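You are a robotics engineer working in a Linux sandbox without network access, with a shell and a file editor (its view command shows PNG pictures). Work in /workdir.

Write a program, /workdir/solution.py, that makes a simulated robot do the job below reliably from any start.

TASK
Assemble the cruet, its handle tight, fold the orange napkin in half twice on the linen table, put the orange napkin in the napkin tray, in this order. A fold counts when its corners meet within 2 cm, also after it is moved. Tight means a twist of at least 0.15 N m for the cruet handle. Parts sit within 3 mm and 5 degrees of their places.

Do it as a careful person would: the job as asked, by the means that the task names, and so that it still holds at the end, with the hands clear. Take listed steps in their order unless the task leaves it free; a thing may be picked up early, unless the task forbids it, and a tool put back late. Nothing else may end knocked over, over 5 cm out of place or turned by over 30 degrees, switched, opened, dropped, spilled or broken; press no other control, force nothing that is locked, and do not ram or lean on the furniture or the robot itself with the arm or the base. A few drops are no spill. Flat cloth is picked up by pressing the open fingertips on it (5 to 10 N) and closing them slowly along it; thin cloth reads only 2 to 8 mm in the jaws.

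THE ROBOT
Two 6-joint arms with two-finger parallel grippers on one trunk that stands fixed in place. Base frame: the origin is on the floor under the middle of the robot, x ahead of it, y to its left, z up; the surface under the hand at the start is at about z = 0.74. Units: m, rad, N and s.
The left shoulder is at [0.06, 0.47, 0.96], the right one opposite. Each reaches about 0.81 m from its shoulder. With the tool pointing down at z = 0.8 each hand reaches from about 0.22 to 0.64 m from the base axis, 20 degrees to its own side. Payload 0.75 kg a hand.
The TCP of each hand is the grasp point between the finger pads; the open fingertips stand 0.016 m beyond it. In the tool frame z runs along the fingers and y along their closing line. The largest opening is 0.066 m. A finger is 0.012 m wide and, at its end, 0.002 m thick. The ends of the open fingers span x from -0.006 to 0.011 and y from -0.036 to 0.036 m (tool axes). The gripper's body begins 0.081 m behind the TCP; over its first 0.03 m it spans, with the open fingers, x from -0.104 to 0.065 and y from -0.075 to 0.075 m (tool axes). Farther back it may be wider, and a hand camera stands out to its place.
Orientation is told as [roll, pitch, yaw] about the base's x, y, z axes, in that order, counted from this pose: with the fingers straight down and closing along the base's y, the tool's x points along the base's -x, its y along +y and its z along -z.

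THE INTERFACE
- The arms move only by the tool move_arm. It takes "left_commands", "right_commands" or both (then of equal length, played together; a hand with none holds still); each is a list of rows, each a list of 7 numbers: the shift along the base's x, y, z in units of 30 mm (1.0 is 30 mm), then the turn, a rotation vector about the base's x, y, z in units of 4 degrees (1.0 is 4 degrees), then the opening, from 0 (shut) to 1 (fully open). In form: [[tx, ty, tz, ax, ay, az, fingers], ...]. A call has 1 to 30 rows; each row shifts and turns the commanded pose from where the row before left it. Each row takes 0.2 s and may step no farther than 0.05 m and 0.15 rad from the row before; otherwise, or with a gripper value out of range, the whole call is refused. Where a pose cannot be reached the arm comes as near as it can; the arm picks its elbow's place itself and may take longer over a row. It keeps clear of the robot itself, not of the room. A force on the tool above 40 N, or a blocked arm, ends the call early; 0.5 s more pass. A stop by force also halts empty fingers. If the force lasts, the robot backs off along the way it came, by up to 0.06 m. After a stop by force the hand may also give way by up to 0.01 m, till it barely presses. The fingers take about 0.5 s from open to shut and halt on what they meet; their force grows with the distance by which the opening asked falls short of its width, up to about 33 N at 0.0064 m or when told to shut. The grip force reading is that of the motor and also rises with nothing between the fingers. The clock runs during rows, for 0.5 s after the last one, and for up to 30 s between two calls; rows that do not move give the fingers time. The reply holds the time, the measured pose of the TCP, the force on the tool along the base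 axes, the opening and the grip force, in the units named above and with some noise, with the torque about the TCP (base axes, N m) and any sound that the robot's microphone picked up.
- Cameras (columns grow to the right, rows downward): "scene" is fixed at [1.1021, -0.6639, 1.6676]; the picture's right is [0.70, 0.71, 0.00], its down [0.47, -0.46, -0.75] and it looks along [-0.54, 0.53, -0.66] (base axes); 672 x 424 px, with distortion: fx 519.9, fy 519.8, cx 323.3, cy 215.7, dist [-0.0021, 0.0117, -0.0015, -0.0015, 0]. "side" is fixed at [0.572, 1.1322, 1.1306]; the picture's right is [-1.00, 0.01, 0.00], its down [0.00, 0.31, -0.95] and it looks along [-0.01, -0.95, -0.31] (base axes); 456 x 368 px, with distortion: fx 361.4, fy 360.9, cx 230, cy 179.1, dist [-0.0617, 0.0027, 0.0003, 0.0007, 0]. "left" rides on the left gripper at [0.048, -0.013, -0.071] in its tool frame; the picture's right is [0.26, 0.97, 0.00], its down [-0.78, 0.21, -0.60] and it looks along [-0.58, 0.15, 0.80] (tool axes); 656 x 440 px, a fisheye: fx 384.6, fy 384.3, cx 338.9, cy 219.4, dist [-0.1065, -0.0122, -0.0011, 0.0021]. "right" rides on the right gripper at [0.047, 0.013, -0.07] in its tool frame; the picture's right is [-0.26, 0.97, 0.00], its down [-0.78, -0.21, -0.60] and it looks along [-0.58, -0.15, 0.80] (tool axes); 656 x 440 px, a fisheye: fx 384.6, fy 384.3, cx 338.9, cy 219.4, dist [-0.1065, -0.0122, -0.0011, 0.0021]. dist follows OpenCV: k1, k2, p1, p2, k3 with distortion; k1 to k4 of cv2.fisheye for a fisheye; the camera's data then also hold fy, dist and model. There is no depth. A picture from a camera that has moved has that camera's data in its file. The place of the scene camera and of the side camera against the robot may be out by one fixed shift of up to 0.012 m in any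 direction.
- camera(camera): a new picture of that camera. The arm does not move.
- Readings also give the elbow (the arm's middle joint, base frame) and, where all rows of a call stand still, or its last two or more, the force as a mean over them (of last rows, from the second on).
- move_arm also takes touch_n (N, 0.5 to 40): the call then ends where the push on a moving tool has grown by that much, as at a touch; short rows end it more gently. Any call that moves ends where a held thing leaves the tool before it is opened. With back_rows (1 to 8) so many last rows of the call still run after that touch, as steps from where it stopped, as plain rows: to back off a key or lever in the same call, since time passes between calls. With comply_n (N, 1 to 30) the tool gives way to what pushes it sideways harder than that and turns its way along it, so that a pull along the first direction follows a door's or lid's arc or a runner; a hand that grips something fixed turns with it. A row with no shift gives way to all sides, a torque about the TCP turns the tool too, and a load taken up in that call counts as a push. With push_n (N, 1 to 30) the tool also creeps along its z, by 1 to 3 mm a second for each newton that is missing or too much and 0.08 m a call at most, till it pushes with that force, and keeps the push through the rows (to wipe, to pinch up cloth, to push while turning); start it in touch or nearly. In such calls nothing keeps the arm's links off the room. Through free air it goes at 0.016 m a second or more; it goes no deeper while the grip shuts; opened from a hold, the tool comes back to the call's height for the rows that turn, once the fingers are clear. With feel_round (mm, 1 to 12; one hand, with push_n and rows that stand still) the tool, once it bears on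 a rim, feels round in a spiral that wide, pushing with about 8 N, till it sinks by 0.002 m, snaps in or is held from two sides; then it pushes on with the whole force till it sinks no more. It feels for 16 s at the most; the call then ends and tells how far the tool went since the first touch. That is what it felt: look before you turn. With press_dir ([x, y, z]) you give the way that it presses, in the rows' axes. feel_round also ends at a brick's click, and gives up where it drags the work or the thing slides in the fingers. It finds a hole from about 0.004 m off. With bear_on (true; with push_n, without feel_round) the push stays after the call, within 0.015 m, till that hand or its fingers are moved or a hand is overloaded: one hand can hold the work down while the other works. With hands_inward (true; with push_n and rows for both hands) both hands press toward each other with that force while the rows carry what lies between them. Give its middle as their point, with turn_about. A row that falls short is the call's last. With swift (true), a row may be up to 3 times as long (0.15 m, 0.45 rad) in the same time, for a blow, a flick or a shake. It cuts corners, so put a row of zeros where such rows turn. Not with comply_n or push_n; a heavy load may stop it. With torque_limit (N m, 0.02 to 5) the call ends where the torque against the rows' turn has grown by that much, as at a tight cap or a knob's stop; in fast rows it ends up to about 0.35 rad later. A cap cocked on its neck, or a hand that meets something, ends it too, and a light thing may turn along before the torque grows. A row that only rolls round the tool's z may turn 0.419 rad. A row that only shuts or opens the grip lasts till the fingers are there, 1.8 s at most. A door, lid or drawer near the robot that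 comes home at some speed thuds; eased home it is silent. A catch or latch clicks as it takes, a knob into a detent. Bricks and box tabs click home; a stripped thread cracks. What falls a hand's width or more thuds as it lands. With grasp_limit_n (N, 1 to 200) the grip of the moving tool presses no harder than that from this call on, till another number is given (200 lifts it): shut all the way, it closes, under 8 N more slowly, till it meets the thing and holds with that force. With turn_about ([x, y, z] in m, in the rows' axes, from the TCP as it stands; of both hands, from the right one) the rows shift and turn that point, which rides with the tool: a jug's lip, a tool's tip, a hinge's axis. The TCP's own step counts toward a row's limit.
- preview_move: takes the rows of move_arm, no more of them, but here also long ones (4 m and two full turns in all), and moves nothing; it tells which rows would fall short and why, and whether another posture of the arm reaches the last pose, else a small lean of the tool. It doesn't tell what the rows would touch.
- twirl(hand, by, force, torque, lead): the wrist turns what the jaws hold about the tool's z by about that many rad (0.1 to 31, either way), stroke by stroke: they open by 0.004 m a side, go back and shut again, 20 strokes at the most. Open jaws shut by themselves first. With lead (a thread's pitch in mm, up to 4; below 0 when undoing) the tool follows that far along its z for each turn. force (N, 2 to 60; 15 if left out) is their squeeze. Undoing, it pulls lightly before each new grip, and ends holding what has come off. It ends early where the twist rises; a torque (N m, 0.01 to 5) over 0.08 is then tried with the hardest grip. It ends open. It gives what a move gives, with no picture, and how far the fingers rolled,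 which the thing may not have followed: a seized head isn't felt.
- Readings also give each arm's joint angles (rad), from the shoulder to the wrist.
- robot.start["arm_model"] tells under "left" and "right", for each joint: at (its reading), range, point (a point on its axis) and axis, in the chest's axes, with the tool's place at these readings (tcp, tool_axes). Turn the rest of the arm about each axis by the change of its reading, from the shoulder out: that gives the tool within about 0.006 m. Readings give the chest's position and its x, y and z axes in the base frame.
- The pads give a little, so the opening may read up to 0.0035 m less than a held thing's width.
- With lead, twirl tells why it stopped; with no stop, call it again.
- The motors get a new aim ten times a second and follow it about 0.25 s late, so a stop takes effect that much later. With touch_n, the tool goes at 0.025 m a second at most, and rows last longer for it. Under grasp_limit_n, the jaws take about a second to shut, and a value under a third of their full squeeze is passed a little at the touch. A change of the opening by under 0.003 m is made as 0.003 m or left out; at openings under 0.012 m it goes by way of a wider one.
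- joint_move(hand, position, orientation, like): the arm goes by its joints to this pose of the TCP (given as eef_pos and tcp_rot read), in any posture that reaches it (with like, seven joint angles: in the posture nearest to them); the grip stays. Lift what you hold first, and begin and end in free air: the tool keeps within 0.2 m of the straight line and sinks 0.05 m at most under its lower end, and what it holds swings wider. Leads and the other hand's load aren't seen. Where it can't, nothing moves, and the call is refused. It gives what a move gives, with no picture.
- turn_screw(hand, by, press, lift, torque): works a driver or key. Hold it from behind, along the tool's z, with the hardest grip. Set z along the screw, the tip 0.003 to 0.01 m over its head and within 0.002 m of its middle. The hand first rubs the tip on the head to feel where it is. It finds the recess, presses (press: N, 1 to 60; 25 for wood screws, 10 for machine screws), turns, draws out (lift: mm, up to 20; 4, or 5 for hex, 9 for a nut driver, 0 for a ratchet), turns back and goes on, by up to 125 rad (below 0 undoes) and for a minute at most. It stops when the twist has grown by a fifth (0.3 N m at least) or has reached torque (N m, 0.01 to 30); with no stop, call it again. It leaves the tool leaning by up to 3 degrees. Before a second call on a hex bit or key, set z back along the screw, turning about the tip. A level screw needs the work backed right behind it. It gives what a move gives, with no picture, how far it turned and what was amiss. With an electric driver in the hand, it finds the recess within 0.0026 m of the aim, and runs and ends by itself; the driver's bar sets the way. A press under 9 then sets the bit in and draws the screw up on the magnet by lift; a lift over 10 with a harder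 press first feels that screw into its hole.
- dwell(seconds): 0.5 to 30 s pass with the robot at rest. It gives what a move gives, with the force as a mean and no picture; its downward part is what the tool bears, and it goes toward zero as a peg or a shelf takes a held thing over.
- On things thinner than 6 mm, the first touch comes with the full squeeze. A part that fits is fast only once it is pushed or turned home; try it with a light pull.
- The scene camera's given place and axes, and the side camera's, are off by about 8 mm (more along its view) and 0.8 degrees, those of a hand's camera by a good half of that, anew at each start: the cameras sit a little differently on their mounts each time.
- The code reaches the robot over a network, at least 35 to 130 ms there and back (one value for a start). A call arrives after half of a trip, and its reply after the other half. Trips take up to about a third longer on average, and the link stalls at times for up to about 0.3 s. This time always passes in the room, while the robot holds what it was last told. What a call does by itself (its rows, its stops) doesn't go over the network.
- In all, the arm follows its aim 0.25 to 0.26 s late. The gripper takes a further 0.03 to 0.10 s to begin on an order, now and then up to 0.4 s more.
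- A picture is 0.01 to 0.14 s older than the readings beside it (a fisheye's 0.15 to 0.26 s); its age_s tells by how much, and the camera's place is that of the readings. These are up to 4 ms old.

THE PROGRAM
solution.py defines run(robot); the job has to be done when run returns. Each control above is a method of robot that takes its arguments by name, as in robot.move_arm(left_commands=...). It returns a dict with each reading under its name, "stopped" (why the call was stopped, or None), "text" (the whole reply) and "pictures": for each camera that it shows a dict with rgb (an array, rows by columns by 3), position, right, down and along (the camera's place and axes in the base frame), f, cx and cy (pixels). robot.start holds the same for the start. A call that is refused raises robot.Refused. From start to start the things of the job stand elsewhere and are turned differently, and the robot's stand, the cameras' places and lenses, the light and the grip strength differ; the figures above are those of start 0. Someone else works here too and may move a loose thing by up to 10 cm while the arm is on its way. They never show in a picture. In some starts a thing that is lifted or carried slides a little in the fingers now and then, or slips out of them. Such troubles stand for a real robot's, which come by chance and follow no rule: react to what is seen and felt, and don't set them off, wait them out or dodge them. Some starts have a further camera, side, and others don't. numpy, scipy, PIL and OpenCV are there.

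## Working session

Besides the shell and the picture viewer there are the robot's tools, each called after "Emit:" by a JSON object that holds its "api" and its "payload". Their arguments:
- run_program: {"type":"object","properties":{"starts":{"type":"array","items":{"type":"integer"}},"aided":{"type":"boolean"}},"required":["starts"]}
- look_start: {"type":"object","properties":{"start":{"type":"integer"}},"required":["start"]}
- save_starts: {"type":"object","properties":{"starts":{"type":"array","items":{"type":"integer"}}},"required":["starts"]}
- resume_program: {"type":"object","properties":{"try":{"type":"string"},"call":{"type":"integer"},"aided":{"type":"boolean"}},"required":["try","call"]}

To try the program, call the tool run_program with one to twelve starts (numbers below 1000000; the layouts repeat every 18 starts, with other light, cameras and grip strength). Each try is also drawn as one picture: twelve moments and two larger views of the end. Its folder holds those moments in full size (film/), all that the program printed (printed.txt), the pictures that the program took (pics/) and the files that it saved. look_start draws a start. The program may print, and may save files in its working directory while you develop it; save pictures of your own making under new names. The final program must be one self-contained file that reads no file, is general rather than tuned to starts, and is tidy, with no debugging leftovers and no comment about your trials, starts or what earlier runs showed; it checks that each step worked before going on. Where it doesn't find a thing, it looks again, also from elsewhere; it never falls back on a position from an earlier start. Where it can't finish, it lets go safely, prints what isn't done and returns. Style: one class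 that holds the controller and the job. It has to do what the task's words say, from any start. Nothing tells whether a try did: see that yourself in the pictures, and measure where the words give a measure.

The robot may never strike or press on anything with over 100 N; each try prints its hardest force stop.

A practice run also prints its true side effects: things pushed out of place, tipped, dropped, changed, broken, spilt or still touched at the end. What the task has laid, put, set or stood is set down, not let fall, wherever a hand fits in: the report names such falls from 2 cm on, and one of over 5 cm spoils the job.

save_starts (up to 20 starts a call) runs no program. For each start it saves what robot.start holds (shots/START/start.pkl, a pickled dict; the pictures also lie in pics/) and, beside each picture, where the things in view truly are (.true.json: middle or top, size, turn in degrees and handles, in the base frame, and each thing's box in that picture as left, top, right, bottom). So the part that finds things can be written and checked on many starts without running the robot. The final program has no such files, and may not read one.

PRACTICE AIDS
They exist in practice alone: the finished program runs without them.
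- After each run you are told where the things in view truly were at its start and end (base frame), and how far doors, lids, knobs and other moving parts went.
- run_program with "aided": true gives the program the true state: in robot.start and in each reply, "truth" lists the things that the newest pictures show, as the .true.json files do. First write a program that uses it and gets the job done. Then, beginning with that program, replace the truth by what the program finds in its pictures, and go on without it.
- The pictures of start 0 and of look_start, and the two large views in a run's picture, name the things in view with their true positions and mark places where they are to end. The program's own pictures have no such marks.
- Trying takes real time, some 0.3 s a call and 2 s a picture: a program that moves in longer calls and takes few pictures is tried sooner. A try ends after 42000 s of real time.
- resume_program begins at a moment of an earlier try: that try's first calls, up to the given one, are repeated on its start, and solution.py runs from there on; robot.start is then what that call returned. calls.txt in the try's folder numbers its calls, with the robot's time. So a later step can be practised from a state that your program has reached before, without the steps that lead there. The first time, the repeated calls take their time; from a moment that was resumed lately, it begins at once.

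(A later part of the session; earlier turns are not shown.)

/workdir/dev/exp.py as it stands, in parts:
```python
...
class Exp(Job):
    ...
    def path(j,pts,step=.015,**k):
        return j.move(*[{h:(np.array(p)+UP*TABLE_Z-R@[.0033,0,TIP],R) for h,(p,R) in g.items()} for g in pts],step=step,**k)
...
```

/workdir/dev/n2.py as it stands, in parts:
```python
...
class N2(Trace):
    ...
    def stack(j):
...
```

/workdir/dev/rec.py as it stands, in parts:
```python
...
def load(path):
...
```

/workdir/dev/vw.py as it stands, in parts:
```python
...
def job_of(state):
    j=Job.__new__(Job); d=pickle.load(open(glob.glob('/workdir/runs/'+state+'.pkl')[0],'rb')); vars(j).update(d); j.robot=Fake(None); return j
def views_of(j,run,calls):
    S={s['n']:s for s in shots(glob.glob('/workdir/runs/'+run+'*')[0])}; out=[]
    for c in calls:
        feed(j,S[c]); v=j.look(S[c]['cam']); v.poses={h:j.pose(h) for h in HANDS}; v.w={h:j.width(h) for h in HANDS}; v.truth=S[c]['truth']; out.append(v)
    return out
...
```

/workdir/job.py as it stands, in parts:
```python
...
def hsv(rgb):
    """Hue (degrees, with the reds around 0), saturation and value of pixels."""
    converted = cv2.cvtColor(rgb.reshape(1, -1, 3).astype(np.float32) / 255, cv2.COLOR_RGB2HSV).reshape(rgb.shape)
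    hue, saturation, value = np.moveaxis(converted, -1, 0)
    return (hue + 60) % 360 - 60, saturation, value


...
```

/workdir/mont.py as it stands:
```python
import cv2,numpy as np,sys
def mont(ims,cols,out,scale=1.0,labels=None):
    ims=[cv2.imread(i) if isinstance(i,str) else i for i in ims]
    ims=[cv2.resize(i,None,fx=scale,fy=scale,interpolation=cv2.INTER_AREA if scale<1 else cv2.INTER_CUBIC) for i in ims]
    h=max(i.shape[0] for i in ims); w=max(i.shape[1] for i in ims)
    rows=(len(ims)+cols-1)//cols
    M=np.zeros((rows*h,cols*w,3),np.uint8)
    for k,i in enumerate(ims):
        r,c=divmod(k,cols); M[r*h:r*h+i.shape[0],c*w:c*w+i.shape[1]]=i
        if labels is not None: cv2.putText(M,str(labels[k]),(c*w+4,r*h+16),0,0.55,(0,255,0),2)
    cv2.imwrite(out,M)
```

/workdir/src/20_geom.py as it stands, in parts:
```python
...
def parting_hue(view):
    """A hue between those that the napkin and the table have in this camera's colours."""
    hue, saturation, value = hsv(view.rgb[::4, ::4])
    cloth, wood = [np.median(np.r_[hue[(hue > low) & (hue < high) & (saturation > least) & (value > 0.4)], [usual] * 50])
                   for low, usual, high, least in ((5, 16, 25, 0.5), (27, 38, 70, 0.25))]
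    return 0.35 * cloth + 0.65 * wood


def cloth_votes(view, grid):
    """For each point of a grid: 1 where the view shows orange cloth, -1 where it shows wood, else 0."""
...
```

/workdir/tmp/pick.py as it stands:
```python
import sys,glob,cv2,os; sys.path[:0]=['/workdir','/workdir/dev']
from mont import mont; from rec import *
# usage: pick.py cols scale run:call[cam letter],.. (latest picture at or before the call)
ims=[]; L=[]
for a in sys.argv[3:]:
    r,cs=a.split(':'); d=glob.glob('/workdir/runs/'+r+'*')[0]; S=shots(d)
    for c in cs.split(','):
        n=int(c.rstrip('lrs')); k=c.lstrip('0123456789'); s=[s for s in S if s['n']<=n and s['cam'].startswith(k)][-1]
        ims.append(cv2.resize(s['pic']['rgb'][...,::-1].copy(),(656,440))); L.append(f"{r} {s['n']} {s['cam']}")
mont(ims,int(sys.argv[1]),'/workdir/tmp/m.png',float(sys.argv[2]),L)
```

```bash
cd /workdir && cat src/20_geom.py
```

```text
def turn(vector):
    return cv2.Rodrigues(np.asarray(vector, float))[0]


def turn_vector(matrix):
    return Rotation.from_matrix(matrix).as_rotvec()


def norm(vector):
    return np.linalg.norm(vector, axis=-1)


def unit(vector):
    return vector / (norm(vector)[..., None] + 1e-12)


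def at_height(point, z):
    return np.array([point[0], point[1], z])


def apart(one, other):
    """The distance between two places seen from above, where height is known least well."""
    return norm((one - other) * [1, 1, 0.4])


def heading(vector):
    return np.arctan2(vector[1], vector[0])


def bearing(yaw):
    return np.array([np.cos(yaw), np.sin(yaw), 0.0])


def pointing_down(yaw, lean=0.0):
    """Tool axes with the camera facing along yaw and the fingers leaning that way."""
    return turn(UP * yaw) @ turn([0, -lean, 0]) @ FINGERS_DOWN


def tipped(yaw, tilt):
    """The axes of a thing that has tipped over backward from yaw."""
    return turn(UP * yaw) @ turn([0, -tilt, 0])


def astride(part, middle, yaw, lean=0.0):
    """The tool pose with the fingers on both sides of a part's middle."""
    tool = pointing_down(yaw, lean)
    return middle + tool @ (UP * min(0.012, part.radius - 0.004) - TIPS), tool


def pitched(hand, yaw, pitch, lean=0.0, spin=0.0):
    """Tool axes that close along yaw, with the fingers pitched that way and leaning toward the other hand.

    The camera faces the other hand too, unless the tool is spun about the fingers."""
    return turn(-pitch * bearing(yaw + np.pi / 2)) @ pointing_down(yaw - SIDE[hand] * np.pi / 2, lean) @ turn(spin * UP)


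def upper_side(tool):
    """The way from the lower finger to the upper one."""
    return tool[:, 1] * np.sign(tool[2, 1])


def off(frame, ahead, left=0.0, height=CLOTH_Z - TABLE_Z):
    """The point so far ahead and to the left of a frame's origin, at a height over the table."""
    return at_height(frame.origin + turn(UP * frame.yaw) @ [ahead, left, 0], TABLE_Z + height)


def viewpoint(target, height, yaw, back):
    """A tool pose at a height over the table from which the hand's camera sees a target."""
    return at_height(target - back * bearing(yaw), TABLE_Z + height), pointing_down(yaw)


def forward(chain, angles):
    """TCP, tool axes, joint axes and joint points at these joint angles."""
    spin, shift, axes, points = np.eye(3), np.zeros(3), [], []
    for axis, point, angle in zip(chain.axes, chain.points, angles - chain.rest):
        axes.append(spin @ axis)
        points.append(spin @ point + shift)
        step = turn(axis * angle)
        shift, spin = shift + spin @ (point - step @ point), spin @ step
    return spin @ chain.tcp + shift, spin @ chain.tool, np.array(axes), np.array(points)


def overreach(chain, pose, stretch):
    """By how much a pose takes the wrist beyond a share of the arm's length."""
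    shoulder, elbow, wrist = chain.points[[1, 2, 4]]
    way = pose[0] + pose[1] @ chain.tool.T @ (wrist - chain.tcp) - shoulder
    return unit(way) * max(0.0, norm(way) - stretch * (norm(elbow - shoulder) + norm(wrist - elbow)))


def inverse(chain, pose, angles):
    """The joint angles near the given ones that bring the tool to a pose, or as near as the arm reaches."""
    pose = pose[0] - overreach(chain, pose, 0.993), pose[1]
    for _ in range(30):
        tcp, tool, axes, points = forward(chain, angles)
        error = np.r_[pose[0] - tcp, turn_vector(pose[1] @ tool.T)]
        if np.abs(error).max() < 1e-6:
            break
        slope = np.c_[np.cross(axes, tcp - points), axes].T
        step = np.linalg.solve(slope.T @ slope + 1e-5 * np.eye(6), slope.T @ error)
        angles = angles + step / max(1.0, np.abs(step).max() / 0.3)
    return angles


def with_errors(chain, errors):
    """A chain with offsets of its six joints, a shift of its tool at rest and a tilt of its base."""
    bent = Record(**{**vars(chain), "rest": chain.rest - errors[:6]})
    tilt = turn([*errors[9:11], 0])
    shift = chain.tcp + errors[6:9] - tilt @ forward(bent, chain.rest)[0]
    return Record(rest=bent.rest, points=chain.points @ tilt.T + shift, axes=chain.axes @ tilt.T,
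                  tcp=tilt @ chain.tcp + shift, tool=tilt @ chain.tool)


def joint_lead(chain, angles, senses):
    """How far each joint's aim has to lie beyond an angle that it approaches in the given sense."""
    tcp, tool, axes, points = forward(chain, angles)

    def lever(mass):
        return (np.cross(mass - points, -UP) * axes).sum(1)

    load = (lever(tcp + tool @ [0.005, 0, -0.107]) + lever(points[4]) * [0, 0.33, 0.33, 0, 0, 0]
            + lever(points[2]) * [0, 1.24, 0, 0, 0, 0])
    return senses * (FRICTION + FRICTION_BY_LEVER * np.abs(load)) - SAG * load


def between(start, end, count):
    """Evenly spaced poses from just after start up to end."""
    spin = turn_vector(end[1] @ start[1].T)
    return [(start[0] + (end[0] - start[0]) * t, turn(spin * t) @ start[1]) for t in np.arange(1, count + 1) / count]


def project(view, points):
    """Pixels of points in space."""
    x, y, z = np.moveaxis((np.asarray(points) - view.place) @ view.axes, -1, 0)
    k = view.dist
    if view.fisheye:
        r = np.hypot(x, y) + 1e-12
        angle = np.minimum(np.arctan2(r, z), 1.4)
        gain = angle * np.polyval([k[3], k[2], k[1], k[0], 1], angle ** 2) / r
        return np.stack([x * gain, y * gain], -1) * view.focal + view.centre
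    x, y = x / np.maximum(z, 1e-3), y / np.maximum(z, 1e-3)
    r2 = np.minimum(x * x + y * y, 2.0)
    gain = np.polyval([k[4], k[1], k[0], 1], r2)
    return np.stack([x * gain + 2 * k[2] * x * y + k[3] * (r2 + 2 * x * x),
                     y * gain + 2 * k[3] * x * y + k[2] * (r2 + 2 * y * y)], -1) * view.focal + view.centre


def sample(image, pixels):
    """Image values at pixels; zero outside."""
    grid = np.clip(pixels, -9, 9999).astype(np.float32).reshape(-1, pixels.shape[-2], 2)
    return cv2.remap(image, grid, None, cv2.INTER_LINEAR).reshape(pixels.shape[:-1] + image.shape[2:])


def level_grid(centre, half, step):
    """Points of a level square, rows along x and columns along y."""
    ticks = np.arange(-half, half + step / 2, step)
    return np.stack(np.meshgrid(ticks, ticks, [0.0], indexing="ij"), -1)[:, :, 0] + centre


def unhidden(points, eye, solids):
    """Which points an eye sees past upright tubes."""
    rays, seen = eye - points, np.ones(len(points), bool)
    for x, y, inner, outer, z0, z1 in solids:
        first, last = np.sort(np.clip(([[z0], [z1]] - points[:, 2]) / (rays[:, 2] + 1e-9), 0, 1), 0)
        entry = points[:, :2] + rays[:, :2] * first[:, None] - (x, y)
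        run = rays[:, :2] * (last - first)[:, None]
        nearest = norm(entry + run * np.clip(-(entry * run).sum(1) / (norm(run) ** 2 + 1e-14), 0, 1)[:, None])
        farthest = np.maximum(norm(entry), norm(entry + run))
        seen &= ~((last > first + 5e-4) & (nearest < outer - 1e-4) & (farthest > inner + 1e-4))
    return seen


def outline(shape, eye):
    """Points, tangents and rim flags of the edges that a shape shows to an eye, all in the shape's frame."""
    rows = []
    for index, (x, y, r, z) in enumerate(shape.circles):
        a = np.linspace(0, 2 * np.pi, int(np.clip(r * 3500, 24, 100)), endpoint=False)
        rows.append(np.c_[x + r * np.cos(a), y + r * np.sin(a), z + 0 * a,
                          -np.sin(a), np.cos(a), 0 * a, 0 * a + (index < shape.rims)])
    for x, y, _, r, z0, z1 in shape.solids:
        toward = eye[:2] - (x, y)
        for side in (-1, 1):
            a = np.arctan2(toward[1], toward[0]) + side * np.arccos(min(1.0, r / (norm(toward) + 1e-9)))
            heights = np.arange(z0 + 0.002, z1 - 0.001, 0.002) if norm(toward) > 1.3 * r else []
            rows += [[(x + r * np.cos(a), y + r * np.sin(a), z, 0, 0, 1, 0)] for z in heights]
    rows = np.vstack(rows)
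    rows = rows[unhidden(rows[:, :3], eye, shape.solids)]
    return rows[:, :3], rows[:, 3:6], rows[:, 6] > 0


def edge_normals(view, points, tangents):
    pixels = project(view, points)
    along = unit(project(view, points + 1e-4 * unit(tangents)) - pixels)
    return pixels, np.stack([-along[..., 1], along[..., 0]], -1)


def find_edges(image, pixels, normals, reach, weights=None):
    """Offset along each normal to the best edge within reach, and its strength.

    Where a row of weights isn't zero, only a fall of that mix of colours counts as an edge."""
    steps = np.arange(-reach - 1, reach + 1.01, 0.5)
    profile = sample(image, pixels[:, None] + normals[:, None] * steps[:, None])
    change = profile[:, 2:] - profile[:, :-2]
    strength = norm(change)
    if weights is not None:
        fall = np.maximum(-(change * weights[:, None]).sum(2), 0)
        strength = np.where(weights.any(1)[:, None], fall, strength)
    before, here, after = strength[:, :-2], strength[:, 1:-1], strength[:, 2:]
    merit = (here >= after) * (here > before) * np.sqrt(here) * np.exp(-0.5 * (steps[2:-2] / (0.8 * reach)) ** 2)
    best = np.arange(len(pixels)), merit.argmax(1)
    fine = 0.25 * (before[best] - after[best]) / (before[best] - 2 * here[best] + after[best] - 1e-6)
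    return steps[2:-2][best[1]] + np.clip(fine, -0.5, 0.5), here[best] * (merit[best] > 0)


def fit_shape(view, shape, pose, spread, slack, others=(), prior=None):
    """Lay a shape's edges on the picture's, which lie within slack (m) of them.

    spread: how far its place (3) and turn (3) may be from the prior."""
    place, axes = pose
    prior = prior or pose
    stiffness = np.diag(1 / np.square(spread))
    support, count = 0.0, 0
    scale = view.focal[0] / norm(place + axes @ shape.circles[0, [0, 1, 3]] - view.place)
    grain = max(1.0, 0.0004 * scale)
    for reach in np.round(np.geomspace(max(4.0, slack * scale / grain), 2.0, 5)):
        local, tangents, rim = outline(shape, (view.place - place) @ axes)
        points = place + local @ axes.T
        pixels, normals = edge_normals(view, points, tangents @ axes.T)
        seen = (sample(view.free, pixels) > 0.99) & unhidden(points, view.place, others)
        count = seen.sum()
        if count < 15:
            return Record(place=place, axes=axes, support=0.0, count=count)
        local, pixels, normals = local[seen], pixels[seen], normals[seen]
        offsets, strength = find_edges(view.image, pixels, normals * grain, reach, rim[seen, None] * BRASS)
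        targets, normals = pixels + normals * grain * offsets[:, None], normals / grain
        trust = np.clip((strength - 4) / 8, 0, 1) * np.where(rim[seen], max(1.0, reach / 2), 1.0)
        for _ in range(3):
            arms = local @ axes.T
            pixels = project(view, place + arms)
            miss = ((pixels - targets) * normals).sum(1)
            slope = np.stack([((project(view, place + arms + 1e-5 * e) - pixels) * normals).sum(1) / 1e-5
                              for e in np.eye(3)], 1)
            slope = np.c_[slope, np.cross(arms, slope)]
            weight = trust / (1 + (4 * miss / reach) ** 2) / (0.5 * reach) ** 2
            drift = np.r_[place - prior[0], turn_vector(axes @ prior[1].T)]
            step = -np.linalg.solve(slope.T @ (slope * weight[:, None]) + stiffness,
                                    slope.T @ (weight * miss) + stiffness @ drift)
            place, axes = place + step[:3], turn(step[3:]) @ axes
        support = float(np.mean((np.abs(miss) < 1.2) * np.minimum(trust, 1)))
    return Record(place=place, axes=axes, support=support, count=count)


def edge_field(view, grid):
    """A picture's edges on a level grid, as complex numbers up to 1 long with twice their normal's angle."""
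    pixels = project(view, grid)
    gx, gy = np.gradient(cv2.GaussianBlur(sample(view.image, pixels), (0, 0), 0.7), axis=(0, 1))
    field = ((gx + 1j * gy) ** 2).sum(2)
    return field * cv2.erode(sample(view.free, pixels), np.ones((3, 3))) / (np.abs(field) + 60)


def correlate(field, pattern):
    return sum(cv2.filter2D(np.ascontiguousarray(part(field)), -1, np.ascontiguousarray(part(pattern)),
                            borderType=cv2.BORDER_CONSTANT) for part in (np.real, np.imag))


def circle_score(view, grid, radius, width):
    """How well a circle about each point of a level grid lies on edges of the picture."""
    step = grid[1, 0, 0] - grid[0, 0, 0]
    spots = level_grid(np.zeros(3), step * np.ceil((radius + 3 * width) / step), step) @ [1, 1j, 0]
    band = np.exp(-0.5 * ((np.abs(spots) - radius) / width) ** 2)
    return correlate(edge_field(view, grid), band / band.sum() * np.exp(2j * np.angle(spots)))


def bar_scores(view, grid, radius, length, yaws):
    """For each yaw, how well the two sides of a bar about each point of a level grid lie on edges of the picture."""
    step, field = grid[1, 0, 0] - grid[0, 0, 0], edge_field(view, grid)
    spots = level_grid(np.zeros(3), step * np.ceil(length / step), step) @ [1, 1j, 0] * np.exp(-1j * yaws)[:, None, None]
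    bands = np.exp(-0.5 * ((np.abs(spots.imag) - radius) / step) ** 2) * (np.abs(spots.real) < length / 2)
    return np.array([correlate(field, -band / band.sum() * np.exp(2j * yaw)) for band, yaw in zip(bands, yaws)])


def likeliest(fits):
    return max(fits, key=lambda fit: fit.merit, default=NO_MATCH)


def peaks(score, count):
    """Indices of the highest local maxima of a map."""
    rows, columns = np.nonzero((score >= cv2.dilate(score, np.ones((7, 7)))) & (score > 0))
    order = np.argsort(-score[rows, columns])[:count]
    return list(zip(rows[order], columns[order]))


def hsv(rgb):
    """Hue (degrees, with the reds around 0), saturation and value of pixels."""
    converted = cv2.cvtColor(rgb.reshape(1, -1, 3).astype(np.float32) / 255, cv2.COLOR_RGB2HSV).reshape(rgb.shape)
    hue, saturation, value = np.moveaxis(converted, -1, 0)
    return (hue + 60) % 360 - 60, saturation, value


def coloured(rgb, colour):
    """Which pixels are of the named colour."""
    hue, saturation, value = hsv(rgb)
    return {"gold": (hue > 25) & (hue < 65) & (saturation > 0.35),
            "green": (hue > 70) & (hue < 180) & (saturation > 0.25),
            "brown": (hue > -25) & (hue < 36) & (saturation > 0.15) & (value < 0.85),
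            "black": value < 0.4,
            "chrome": saturation * value < 0.25,
            "white": (saturation < 0.35) & (value > 0.35)}[colour]


def parting_hue(view):
    """A hue between those that the napkin and the table have in this camera's colours."""
    hue, saturation, value = hsv(view.rgb[::4, ::4])
    cloth, wood = [np.median(np.r_[hue[(hue > low) & (hue < high) & (saturation > least) & (value > 0.4)], [usual] * 50])
                   for low, usual, high, least in ((5, 16, 25, 0.5), (27, 38, 70, 0.25))]
    return 0.35 * cloth + 0.65 * wood


def cloth_votes(view, grid):
    """For each point of a grid: 1 where the view shows orange cloth, -1 where it shows wood, else 0."""
    pixels = project(view, grid)
    rgb = sample(cv2.GaussianBlur(view.rgb, (0, 0), 0.8), pixels)
    hue, saturation, value = hsv(rgb)
    exposure = rgb[..., 0] / max(222.0, np.percentile(view.rgb[..., 0], 99.5))
    limit = np.minimum(np.interp(exposure, [0.3, 0.55, 0.9, 0.96, 1.0], [20, 22.5, 27, 29.5, 35]), parting_hue(view))
    cloth = (hue > 3) & (hue < limit) & (saturation > 0.42) & (value > 0.2)
    wood = (hue >= limit) & (hue < 70) & (value > 0.2)
    return (cloth.astype(np.float32) - wood) * (sample(view.free, pixels) > 0.99)


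def largest_patch(mask):
    """The largest connected patch of a mask, with its holes filled."""
    mask = cv2.morphologyEx(mask.astype(np.uint8), cv2.MORPH_CLOSE, np.ones((3, 3)))
    mask = cv2.morphologyEx(mask, cv2.MORPH_OPEN, np.ones((3, 3)))
    contours = cv2.findContours(mask, cv2.RETR_EXTERNAL, cv2.CHAIN_APPROX_NONE)[0]
    patch = np.zeros_like(mask)
    if contours:
        cv2.drawContours(patch, [max(contours, key=cv2.contourArea)], 0, 1, -1)
    return patch


def cloth_corner(view, near, inward, radius):
    """The cloth's corner within radius of near, where two edges leave in about the two inward directions, or None."""
    grid = level_grid(near, radius + 0.06, 0.001)
    patch = largest_patch(cloth_votes(view, grid) > 0)
    open_view = cv2.erode(sample(view.free, project(view, grid)), np.ones((7, 7)), borderValue=0) > 0.99
    rim = grid[(cv2.morphologyEx(patch, cv2.MORPH_GRADIENT, np.ones((3, 3))) > 0) & open_view][:, :2]
    close = rim[norm(rim - near[:2]) < radius]
    if len(close) < 20:
        return None
    ways = np.array(inward)[:, :2]
    corner = close[(close @ ways.sum(0)).argmin()]
    for band in (0.35, 0.15, 0.1):
        normals, levels = [], []
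        for index, way in enumerate(ways):
            along, across = (rim - corner) @ way, (rim - corner) @ [-way[1], way[0]]
            edge = rim[(along > 0.004) & (along < 0.06) & (np.abs(across) < 0.002 + band * along)]
            if len(edge) < 12:
                return None
            if np.ptp(edge @ way) > 0.025:
                line = np.linalg.svd(edge - edge.mean(0), full_matrices=False)[2][0]
                ways[index] = line * np.sign(line @ way)
            normals.append(np.array([-way[1], way[0]]))
            levels.append(normals[-1] @ edge.mean(0))
        if abs(ways[0] @ ways[1]) > 0.5:
            return None
        corner = np.linalg.solve(normals, levels)
    return at_height(corner, near[2])


def cloth_slopes(view, grid):
    """On a grid, vectors up to 1 long that point from wood into cloth where the view shows the two meet."""
    votes = cloth_votes(view, grid)
    cloth, wood = [cv2.GaussianBlur(np.float32(votes * sign > 0), (0, 0), 2) for sign in (1, -1)]
    return unit(np.stack(np.gradient(cloth - wood), -1)) * 4 * (cloth * wood)[..., None]


def fit_edges(views, frame, path, radius, swing):
    """Shift and turn a frame until a path in it has the cloth on its left and wood on its right; None if it hasn't."""
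    step, best, path = 0.0015, NO_MATCH, np.array(path)
    runs = [np.linspace(start, end, int(norm(end - start) / 0.005) + 1)[1:-1] for start, end in zip(path, path[1:])]
    points = np.vstack(runs)
    normals = np.vstack([np.tile(unit(run[1] - run[0]) @ [[0, 1], [-1, 0]], (len(run), 1)) for run in runs])
    grid = level_grid(at_height(frame.origin, CLOTH_Z), step * np.ceil((radius + norm(path).max()) / step + 2), step)
    slopes = sum(cloth_slopes(view, grid) * (0.3 / (0.1 + norm(grid - view.place)))[..., None] for view in views)
    shifts = level_grid(np.zeros(3), step * round(radius / step), step)
    for yaw in frame.yaw + np.linspace(-swing, swing, 41):
        spin = turn(UP * yaw)[:2, :2]
        cells = np.round(points @ spin.T / step).astype(int) + (len(grid) - len(shifts)) // 2
        merits = np.mean([slopes[x:x + len(shifts), y:y + len(shifts)] @ normal
                          for (x, y), normal in zip(cells, normals @ spin.T)], 0) - 0.3 * norm(shifts)
        if merits.max() > best.merit:
            best = Record(merit=merits.max(), yaw=yaw, origin=frame.origin + shifts.reshape(-1, 3)[merits.argmax()])
    return best if best.merit > 0.25 else None


def inward_ways(corners, index):
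    return unit(corners[[index - 1, (index + 1) % 4]] - corners[index])


def cloth_outline(views, facing):
    """The cloth's points, area, turn and corners (near left, near right, far right, far left), or None."""
    grid = level_grid(np.array([0.5, 0.05, CLOTH_Z]), 0.45, 0.002)
    votes = sum(cloth_votes(view, grid) / norm(grid - view.place) ** 3 for view in views)
    points = grid[largest_patch(votes > 0) > 0]
    if len(points) < 2000:
        return None
    yaw = nearest_quarter(np.radians(cv2.minAreaRect(np.float32(points[:, :2] * 1000))[2]), facing)
    diagonals = np.array([[-1, 1, 0], [-1, -1, 0], [1, -1, 0], [1, 1, 0]]) @ turn(UP * yaw).T
    return Record(points=points, area=len(points) * 0.002 ** 2, yaw=yaw, corners=points[(points @ diagonals.T).argmax(0)],
                  size=np.ptp(points @ turn(UP * yaw), axis=0)[:2])


def nearest_quarter(yaw, facing):
    """Of a square's four directions, the one nearest to facing."""
    return facing + (yaw - facing + np.pi / 4) % (np.pi / 2) - np.pi / 4


def square_rim(views, near):
    """The middle and turn of the napkin tray's rim, found by its four sides within 0.17 m of near, or None."""
    step, best = 0.002, NO_MATCH
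    half = round(RIM / 2 / step)
    for yaw in np.radians(np.arange(45, 135, 2)):
        grid = level_grid(np.zeros(3), RIM / 2 + 0.17, step) @ turn(UP * yaw).T + near
        pixels = [project(view, grid) for view in views]
        lights = [np.log(sample(view.image, at).sum(-1) + 30) for view, at in zip(views, pixels)]
        shown = [sample(view.free, at) > 0.99 for view, at in zip(views, pixels)]
        sides = []
        for axis, window in enumerate(((2 * half - 20, 3), (3, 2 * half - 20))):
            edges = sum(np.minimum(np.abs(np.gradient(light, axis=axis)) / 0.04, 1) * seen
                        for light, seen in zip(lights, shown)) / np.maximum(sum(shown), 1)
            sides += [np.roll(cv2.blur(edges, window), shift, axis) for shift in (-half, half)]
        merits = (np.prod(sides, 0).clip(0) ** 0.25)[half:-half, half:-half]
        if merits.max() > best.merit:
            best = Record(merit=merits.max(), yaw=yaw, origin=grid[half:-half, half:-half].reshape(-1, 3)[merits.argmax()])
    return best if best.merit > 0.3 else None
```

```bash
cd /workdir && grep -h "unmoved" runs/18[69]*/out.txt runs/20[01]*/out.txt | awk '{print $3}' | sort -n | tr '\n' ' ' | tail -c 400; echo; grep -n "unmoved" runs/201_start52/out.txt runs/200_start52/out.txt; cat dev/vw.py
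```

```text
010 0.010 0.010 0.010 0.011 0.011 0.011 0.012 0.012 0.012 0.013 0.013 0.013 0.013 0.014 0.014 0.015 0.015 0.016 0.016 0.016 0.017 0.017 0.017 0.017 0.018 0.018 0.018 0.018 0.020 0.020 0.020 0.022 0.022 0.022 0.023 0.023 0.023 0.024 0.024 0.025 0.025 0.029 0.032 0.032 0.034 0.035 0.036 0.036 0.037 0.040 0.057 0.061 0.066 0.069 0.071 0.076 0.077 0.087 0.102 0.130 0.170 0.181 0.188 0.190 0.195 0.198 
runs/201_start52/out.txt:4:[41] unmoved 0.025 0.87
runs/201_start52/out.txt:7:[61] unmoved 0.008 0.99
runs/201_start52/out.txt:28:[127] unmoved 0.069 0.93
runs/201_start52/out.txt:51:[199] unmoved 0.130 0.87
runs/201_start52/out.txt:55:[213] unmoved 0.195 0.80
runs/201_start52/out.txt:59:[227] unmoved 0.198 0.80
runs/201_start52/out.txt:63:[241] unmoved 0.190 0.81
runs/200_start52/out.txt:72:[272] unmoved 0.024 0.87
runs/200_start52/out.txt:75:[290] unmoved 0.036 0.96
runs/200_start52/out.txt:96:[354] unmoved 0.040 0.96
runs/200_start52/out.txt:115:[417] unmoved 0.170 0.83
runs/200_start52/out.txt:119:[431] unmoved 0.181 0.82
runs/200_start52/out.txt:123:[445] unmoved 0.188 0.81
runs/200_start52/out.txt:127:[459] unmoved 0.102 0.90
"""views of a recorded run"""
from off import *
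import glob,pickle
def job_of(state):
    j=Job.__new__(Job); d=pickle.load(open(glob.glob('/workdir/runs/'+state+'.pkl')[0],'rb')); vars(j).update(d); j.robot=Fake(None); return j
def views_of(j,run,calls):
    S={s['n']:s for s in shots(glob.glob('/workdir/runs/'+run+'*')[0])}; out=[]
    for c in calls:
        feed(j,S[c]); v=j.look(S[c]['cam']); v.poses={h:j.pose(h) for h in HANDS}; v.w={h:j.width(h) for h in HANDS}; v.truth=S[c]['truth']; out.append(v)
    return out
def draw(v,lines,k=1):
    im=cv2.resize(v.rgb[...,::-1].astype(np.uint8),None,fx=k,fy=k,interpolation=cv2.INTER_CUBIC); im=(255*(im/255)**.7).astype(np.uint8)
    for P,c in lines: cv2.polylines(im,[np.round(project(v,np.array(P))*k).astype(np.int32)],False,c,1,cv2.LINE_AA)
    return im
```

```bash
cd /workdir && sed -n 44,56p runs/201_start52/out.txt | cut -c1-200; rm -f tmp/m.png; python3 tmp/pick.py 2 0.8 201_start52:213s,213r,208l,209r
```

```text
[176] fit 1.04 moved [-13,-5] 12 true 1[-7,0] 2[-4,0]
[178] drop w[22,19] r 0[9,1,-41] 3[9,2,-38] at[-14,40,11] l  at[-12,136,13] [[11,5,2],[15,5,1]]
[181] ## fold2 span 0.105 3-2[4,9] 0-2[25,5] 1-2[-4,-1] z [1,2,1,4] gap 29 top 17
SAVED fold2 call 181
[187] found [[372,22],[366,-146],[552,-156],[554,-2]] size [196,180] yaw -0.03 fill 0.88 err [1]
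[190] tray 0.95 [443,321,770] 89 ('[445,320,755]', -90.0)
[196] found [[372,22],[366,-150],[550,-156],[554,-4]] size [196,181] yaw -0.04 fill 0.84 err [1]
[199] unmoved 0.130 0.87
[199] FAIL set_down the napkin has been moved
[204] tray 0.95 [443,321,770] 89 ('[445,320,755]', -90.0)
[210] found [[374,30],[366,-148],[550,-156],[554,-4]] size [187,184] yaw -0.02 fill 0.95 err [1]
[213] unmoved 0.195 0.80
[213] FAIL set_down the napkin has been moved
```

View /workdir/tmp/m.png

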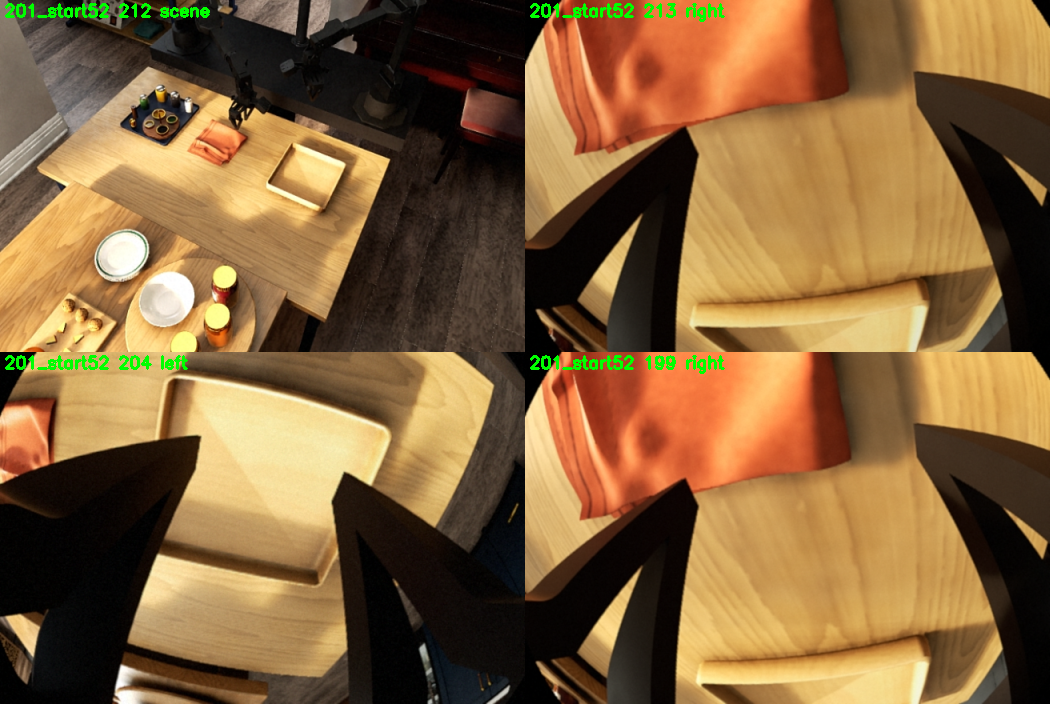

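```bash
cd /workdir && grep -n "margin\|SAVED" runs/201_start52/out.txt runs/200_start52/out.txt | grep -v fit_part | cut -c1-200; cat > tmp/vo.py <<'E'
import sys; sys.path[:0]=['/workdir/dev','/workdir']
from vw import *
from mont import mont
# usage: vo.py cols scale run:call,call  -> picture and votes
ims=[];L=[]
for a in sys.argv[3:]:
    r,cs=a.split(':'); d=glob.glob('runs/'+r+'*')[0]; j=job_of([f for f in glob.glob(d+'/*.pkl') if 'log' not in f][0][5:-4])
    for c,v in zip(cs.split(','),views_of(j,r,[int(c) for c in cs.split(',')])):
        import job
        H,W=v.rgb.shape[:2]; px=np.stack(np.meshgrid(np.arange(W),np.arange(H)),-1).astype(float); P=job.project; job.project=lambda *_:px
        vo=job.cloth_votes(v,None); job.project=P
        im=v.rgb[...,::-1].astype(np.uint8); o=im.copy(); o[vo>0]=o[vo>0]//2+np.uint8([0,0,127]); o[vo<0]=o[vo<0]//2+np.uint8([127,60,0])
        ims+=[cv2.resize(x,(656,440)) for x in (im,o)]; L+=[f'{r} {c}',f'limit {parting_hue(v):.1f}']
mont(ims,int(sys.argv[1]),'/workdir/tmp/m.png',float(sys.argv[2]),L)
E
```

```text
runs/201_start52/out.txt:2:SAVED cruet call 30
runs/201_start52/out.txt:6:SAVED take call 58
runs/201_start52/out.txt:10:[75] margin 23 moved 0 tip [24,24,7] 1[8,-10,18]
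runs/201_start52/out.txt:13:[86] margin 23 moved 0 tip [26,-25,9] 0[13,15,21]
runs/201_start52/out.txt:15:SAVED two call 88
runs/201_start52/out.txt:17:SAVED hang call 94
runs/201_start52/out.txt:24:SAVED fold1 call 110
runs/201_start52/out.txt:32:SAVED traced call 142
runs/201_start52/out.txt:35:[150] margin 24 moved -9 tip [22,23,6] 0[9,-10,28] 3[10,-9,26]
runs/201_start52/out.txt:38:SAVED pair call 155
runs/201_start52/out.txt:40:[164] margin 28 moved 0 tip [22,-24,5]
runs/201_start52/out.txt:42:SAVED held2 call 166
runs/201_start52/out.txt:47:SAVED fold2 call 181
runs/200_start52/out.txt:57:SAVED tighten155 call 155
runs/200_start52/out.txt:70:SAVED cruet call 261
runs/200_start52/out.txt:74:SAVED take call 287
runs/200_start52/out.txt:78:[302] margin 22 moved 0 tip [24,24,9] 1[7,-7,19]
runs/200_start52/out.txt:81:[313] margin 23 moved 0 tip [25,-25,7] 0[11,16,20]
runs/200_start52/out.txt:83:SAVED two call 315
runs/200_start52/out.txt:85:SAVED hang call 321
runs/200_start52/out.txt:92:SAVED fold1 call 337
runs/200_start52/out.txt:99:[367] margin 21 moved 0 tip [24,24,8] 0[9,-9,23] 3[12,-16,9]
runs/200_start52/out.txt:101:SAVED pair call 370
runs/200_start52/out.txt:104:[382] margin 26 moved 0 tip [21,-24,7]
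runs/200_start52/out.txt:106:SAVED held2 call 384
runs/200_start52/out.txt:111:SAVED fold2 call 399
runs/200_start52/out.txt:130:[473] margin 26 moved -54 tip [27,-85,8]
runs/200_start52/out.txt:134:SAVED held4 call 481
```

```bash
cd /workdir && sed -n 28,46p runs/201_start52/out.txt | cut -c1-200; rm -f tmp/m.png; python3 tmp/vo.py 4 0.6 201_start52:149,164,212 200_start52:367,382 201_start52:213
```

```text
[127] unmoved 0.069 0.93
[133] shut w[78,397] l 
[138] fit 1.19 moved [-10,-2] -25 true 0[0,0] 3[1,2]
[142] @@ traced T [-4,0,3] 3 [14,-5,25] w[42,597]
SAVED traced call 142
[144] drop w[42,597] l  at[17,121,39] [[352,9,2],[354,9,1]]
[148] @@ freed  T [-3,1,3] 3 [13,-3,26] w[502,597]
[150] margin 24 moved -9 tip [22,23,6] 0[9,-10,28] 3[10,-9,26]
[152] shut w[502,19] r 0[4,3,-45] 3[5,5,-41]
[155] @@ shut   T [-2,0,4] 3 [17,-3,36] w[502,19]
SAVED pair call 155
[161] fit 1.10 moved [-6,-7] 100 true
[164] margin 28 moved 0 tip [22,-24,5]
[165] shut w[19,19] l 
SAVED held2 call 166
[172] fit 1.03 moved [19,-14] -42 true 1[-6,1] 2[-2,1]
[176] fit 1.04 moved [-13,-5] 12 true 1[-7,0] 2[-4,0]
[178] drop w[22,19] r 0[9,1,-41] 3[9,2,-38] at[-14,40,11] l  at[-12,136,13] [[11,5,2],[15,5,1]]
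[181] ## fold2 span 0.105 3-2[4,9] 0-2[25,5] 1-2[-4,-1] z [1,2,1,4] gap 29 top 17
```

View /workdir/tmp/m.png

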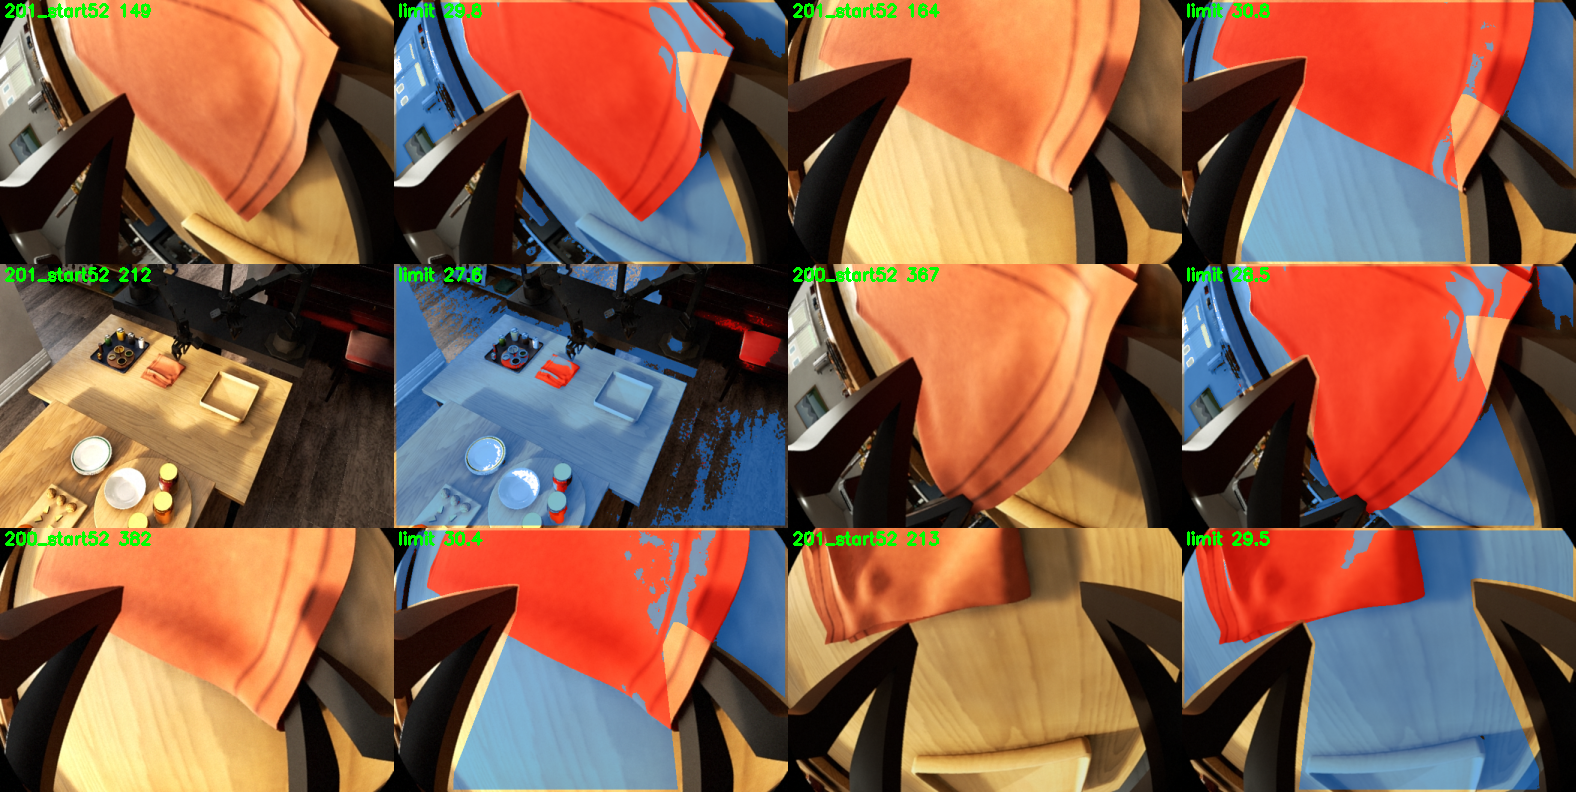

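```bash
cd /workdir && cat > tmp/hs0.py <<'E'
import sys,re; sys.path[:0]=['/workdir/dev','/workdir']
from vw import *
D=[]
for d in sorted(glob.glob('runs/1[4-9]*')+glob.glob('runs/20[01]*')):
    try: T=open(d+'/out.txt').read()
    except Exception: continue
    if 'SAVED cruet' not in T or 'SAVED fold2' not in T: continue
    m=[int(x) for x in re.findall(r'\[(\d+)\] margin',T)][:4]; u=[int(x) for x in re.findall(r'\[(\d+)\] unmoved',T)]
    try:
        j=job_of(d[5:]+'/fold2'); V=views_of(j,d[5:],m+[u[-1]-1,u[-1]])
    except Exception as e: print(d,'skip',e); continue
    D.append((d[5:],[(v.camera,v.rgb.astype(np.uint8),v.free>0) for v in V])); print(d,end=' ')
pickle.dump(D,open('tmp/hs.pkl','wb'))
E
time python3 tmp/hs0.py
```

```text
runs/142_start19 runs/142_start21 runs/142_start23 runs/142_start30 runs/142_start34 runs/143_start18 runs/143_start20 runs/143_start22 runs/143_start27 skip 266
runs/143_start30 runs/154_start20 skip 348
runs/154_start24 runs/154_start25 skip 264
runs/154_start28 runs/178_start20 runs/178_start22 skip 339
runs/178_start27 skip 278
runs/178_start28 runs/178_start30 skip 310
runs/186_start31 skip 348
runs/186_start32 skip 283
runs/186_start35 runs/186_start36 runs/186_start37 runs/186_start38 runs/186_start39 runs/189_start33 runs/189_start40 runs/189_start41 skip 348
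runs/189_start42 runs/189_start43 runs/189_start44 runs/189_start45 runs/189_start46 runs/200_start47 runs/200_start48 skip 280
runs/200_start49 runs/200_start50 runs/200_start51 runs/200_start52 runs/200_start53 runs/200_start54 skip 288
runs/201_start41 runs/201_start47 runs/201_start50 runs/201_start51 runs/201_start52 skip 150
runs/201_start54 skip 72
real	1m5.687s
user	1m0.981s
sys	0m3.650s
```

```bash
cd /workdir && cat > tmp/hs1.py <<'E'
import sys,pickle; sys.path[:0]=['/workdir/dev','/workdir']
from job import *
from mont import mont
D=pickle.load(open('tmp/hs.pkl','rb')); seen=set(); ims=[];L=[]
for n,V in D:
    if n[4:] in seen: continue
    seen.add(n[4:])
    for k in map(int,sys.argv[1:]):
        c,rgb,free=V[k]; rgb=np.float32(rgb); v=Record(rgb=rgb); b=cv2.GaussianBlur(rgb,(0,0),.8); h,s,val=hsv(b); ok=free&(s>.2)
        H=np.histogram2d(60-h[ok],b[...,0][ok],[120,128],[[0,60],[0,256]])[0]; im=cv2.applyColorMap(np.uint8(np.clip(np.log1p(H)*38,0,255)),cv2.COLORMAP_INFERNO); im=cv2.resize(im,(256,180),interpolation=0)
        R=np.arange(256); lim=np.minimum(np.interp(R/max(222,np.percentile(rgb[...,0],99.5)),[0.3, 0.55, 0.9, 0.96, 1.0], [20, 22.5, 27, 29.5, 35]),parting_hue(v))
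        cv2.polylines(im,[np.int32(np.c_[R,(60-lim)*3])],False,(0,255,0),1); cv2.putText(im,n[-2:]+c,(2,12),0,.45,(255,255,255)); ims.append(im)
ims+=[ims[0]*0]*(-len(ims)%6); cv2.imwrite('tmp/m.png',np.vstack([np.hstack(ims[i:i+6]) for i in range(0,len(ims),6)]))
E
rm tmp/m.png; python3 tmp/hs1.py 2
```

```text
(no output)
```

View /workdir/tmp/m.png

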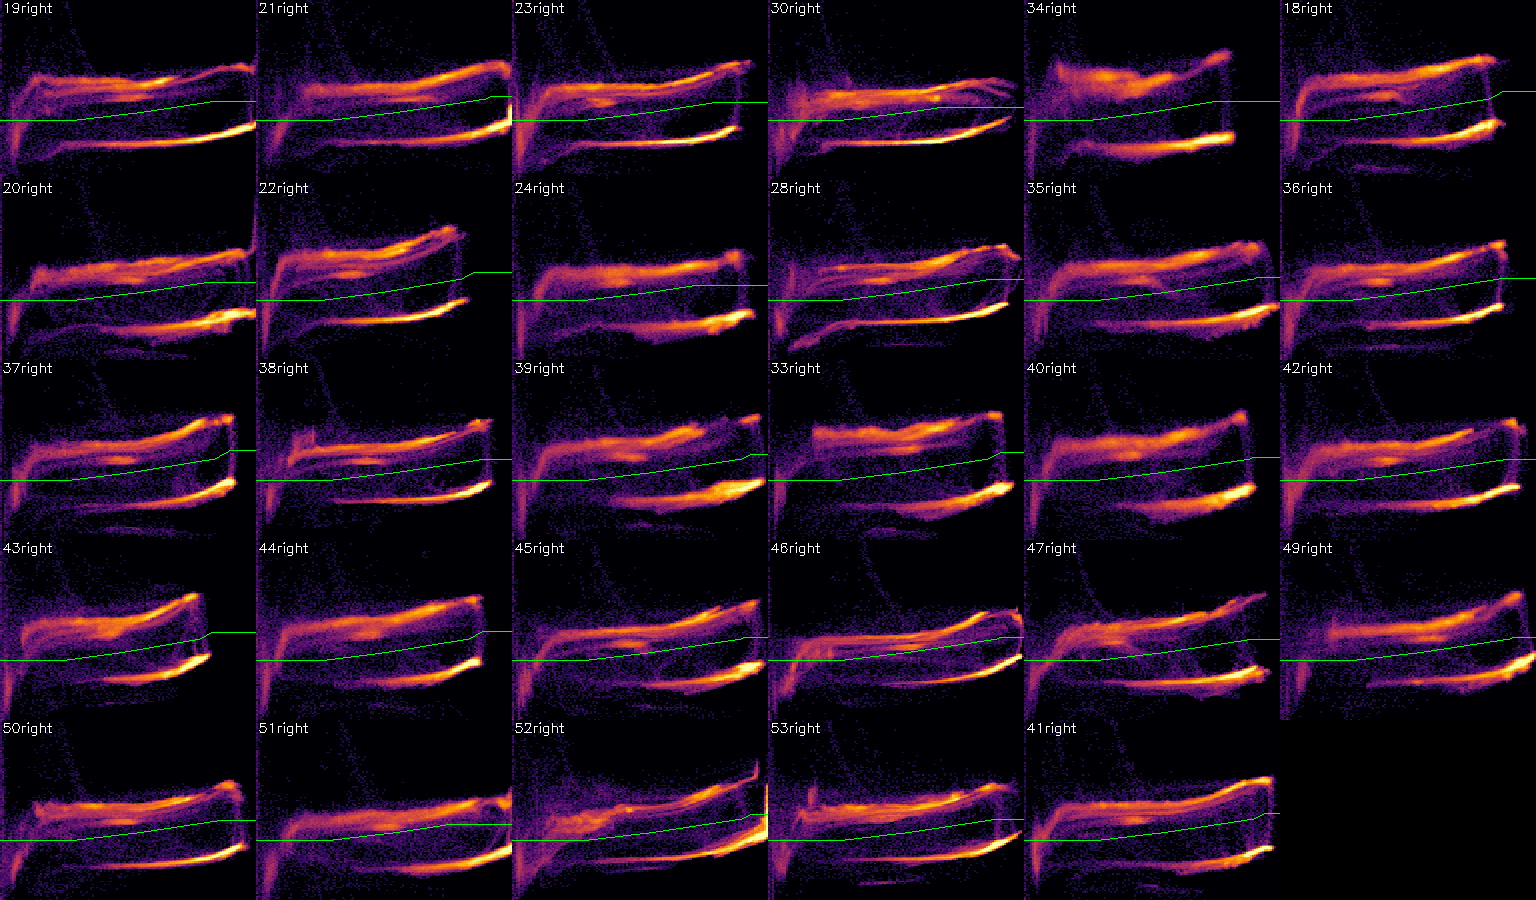

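```bash
cd /workdir && cat > tmp/hs2.py <<'E'
import sys,pickle; sys.path[:0]=['/workdir/dev','/workdir']
from job import *
D=pickle.load(open('tmp/hs.pkl','rb')); seen=set(); ims=[]
for n,V in D:
    if n[4:] in seen: continue
    seen.add(n[4:])
    for c,rgb,free in V:
        rgb=np.float32(rgb); v=Record(rgb=rgb); b=cv2.GaussianBlur(rgb,(0,0),.8); h,s,val=hsv(b); ok=free&(s>.2)&(h>0)&(h<70)
        lim=np.minimum(np.interp(b[...,0]/max(222,np.percentile(rgb[...,0],99.5)),[0.3, 0.55, 0.9, 0.96, 1.0], [20, 22.5, 27, 29.5, 35]),parting_hue(v))
        cl=(ok&(b[...,0]>250)&(abs(h-lim-2)<5)).mean()*(6 if c=='scene' else 1)
        f=lambda m:np.uint8(np.clip(np.log1p(np.histogram2d(150-(b[...,0]-b[...,1])[m],b[...,1][m],[150,128],[[0,150],[0,256]])[0])*45,0,255))
        w=f(ok&(h>=lim)); im=cv2.resize(np.dstack([w,w,f(ok&(h<lim))]),(256,180),interpolation=0)
        for y in (50,100): cv2.line(im,(0,int((150-y)*1.2)),(256,int((150-y)*1.2)),(60,60,60))
        cv2.putText(im,n[-2:]+c,(2,12),0,.45,(255,255,255)); ims.append((cl,im))
ims=[i for _,i in sorted(ims,key=lambda x:-x[0])[:24]]
cv2.imwrite('tmp/m.png',np.vstack([np.hstack(ims[i:i+6]) for i in range(0,len(ims),6)]))
E
rm tmp/m.png; python3 tmp/hs2.py
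```

```text
(no output)
```

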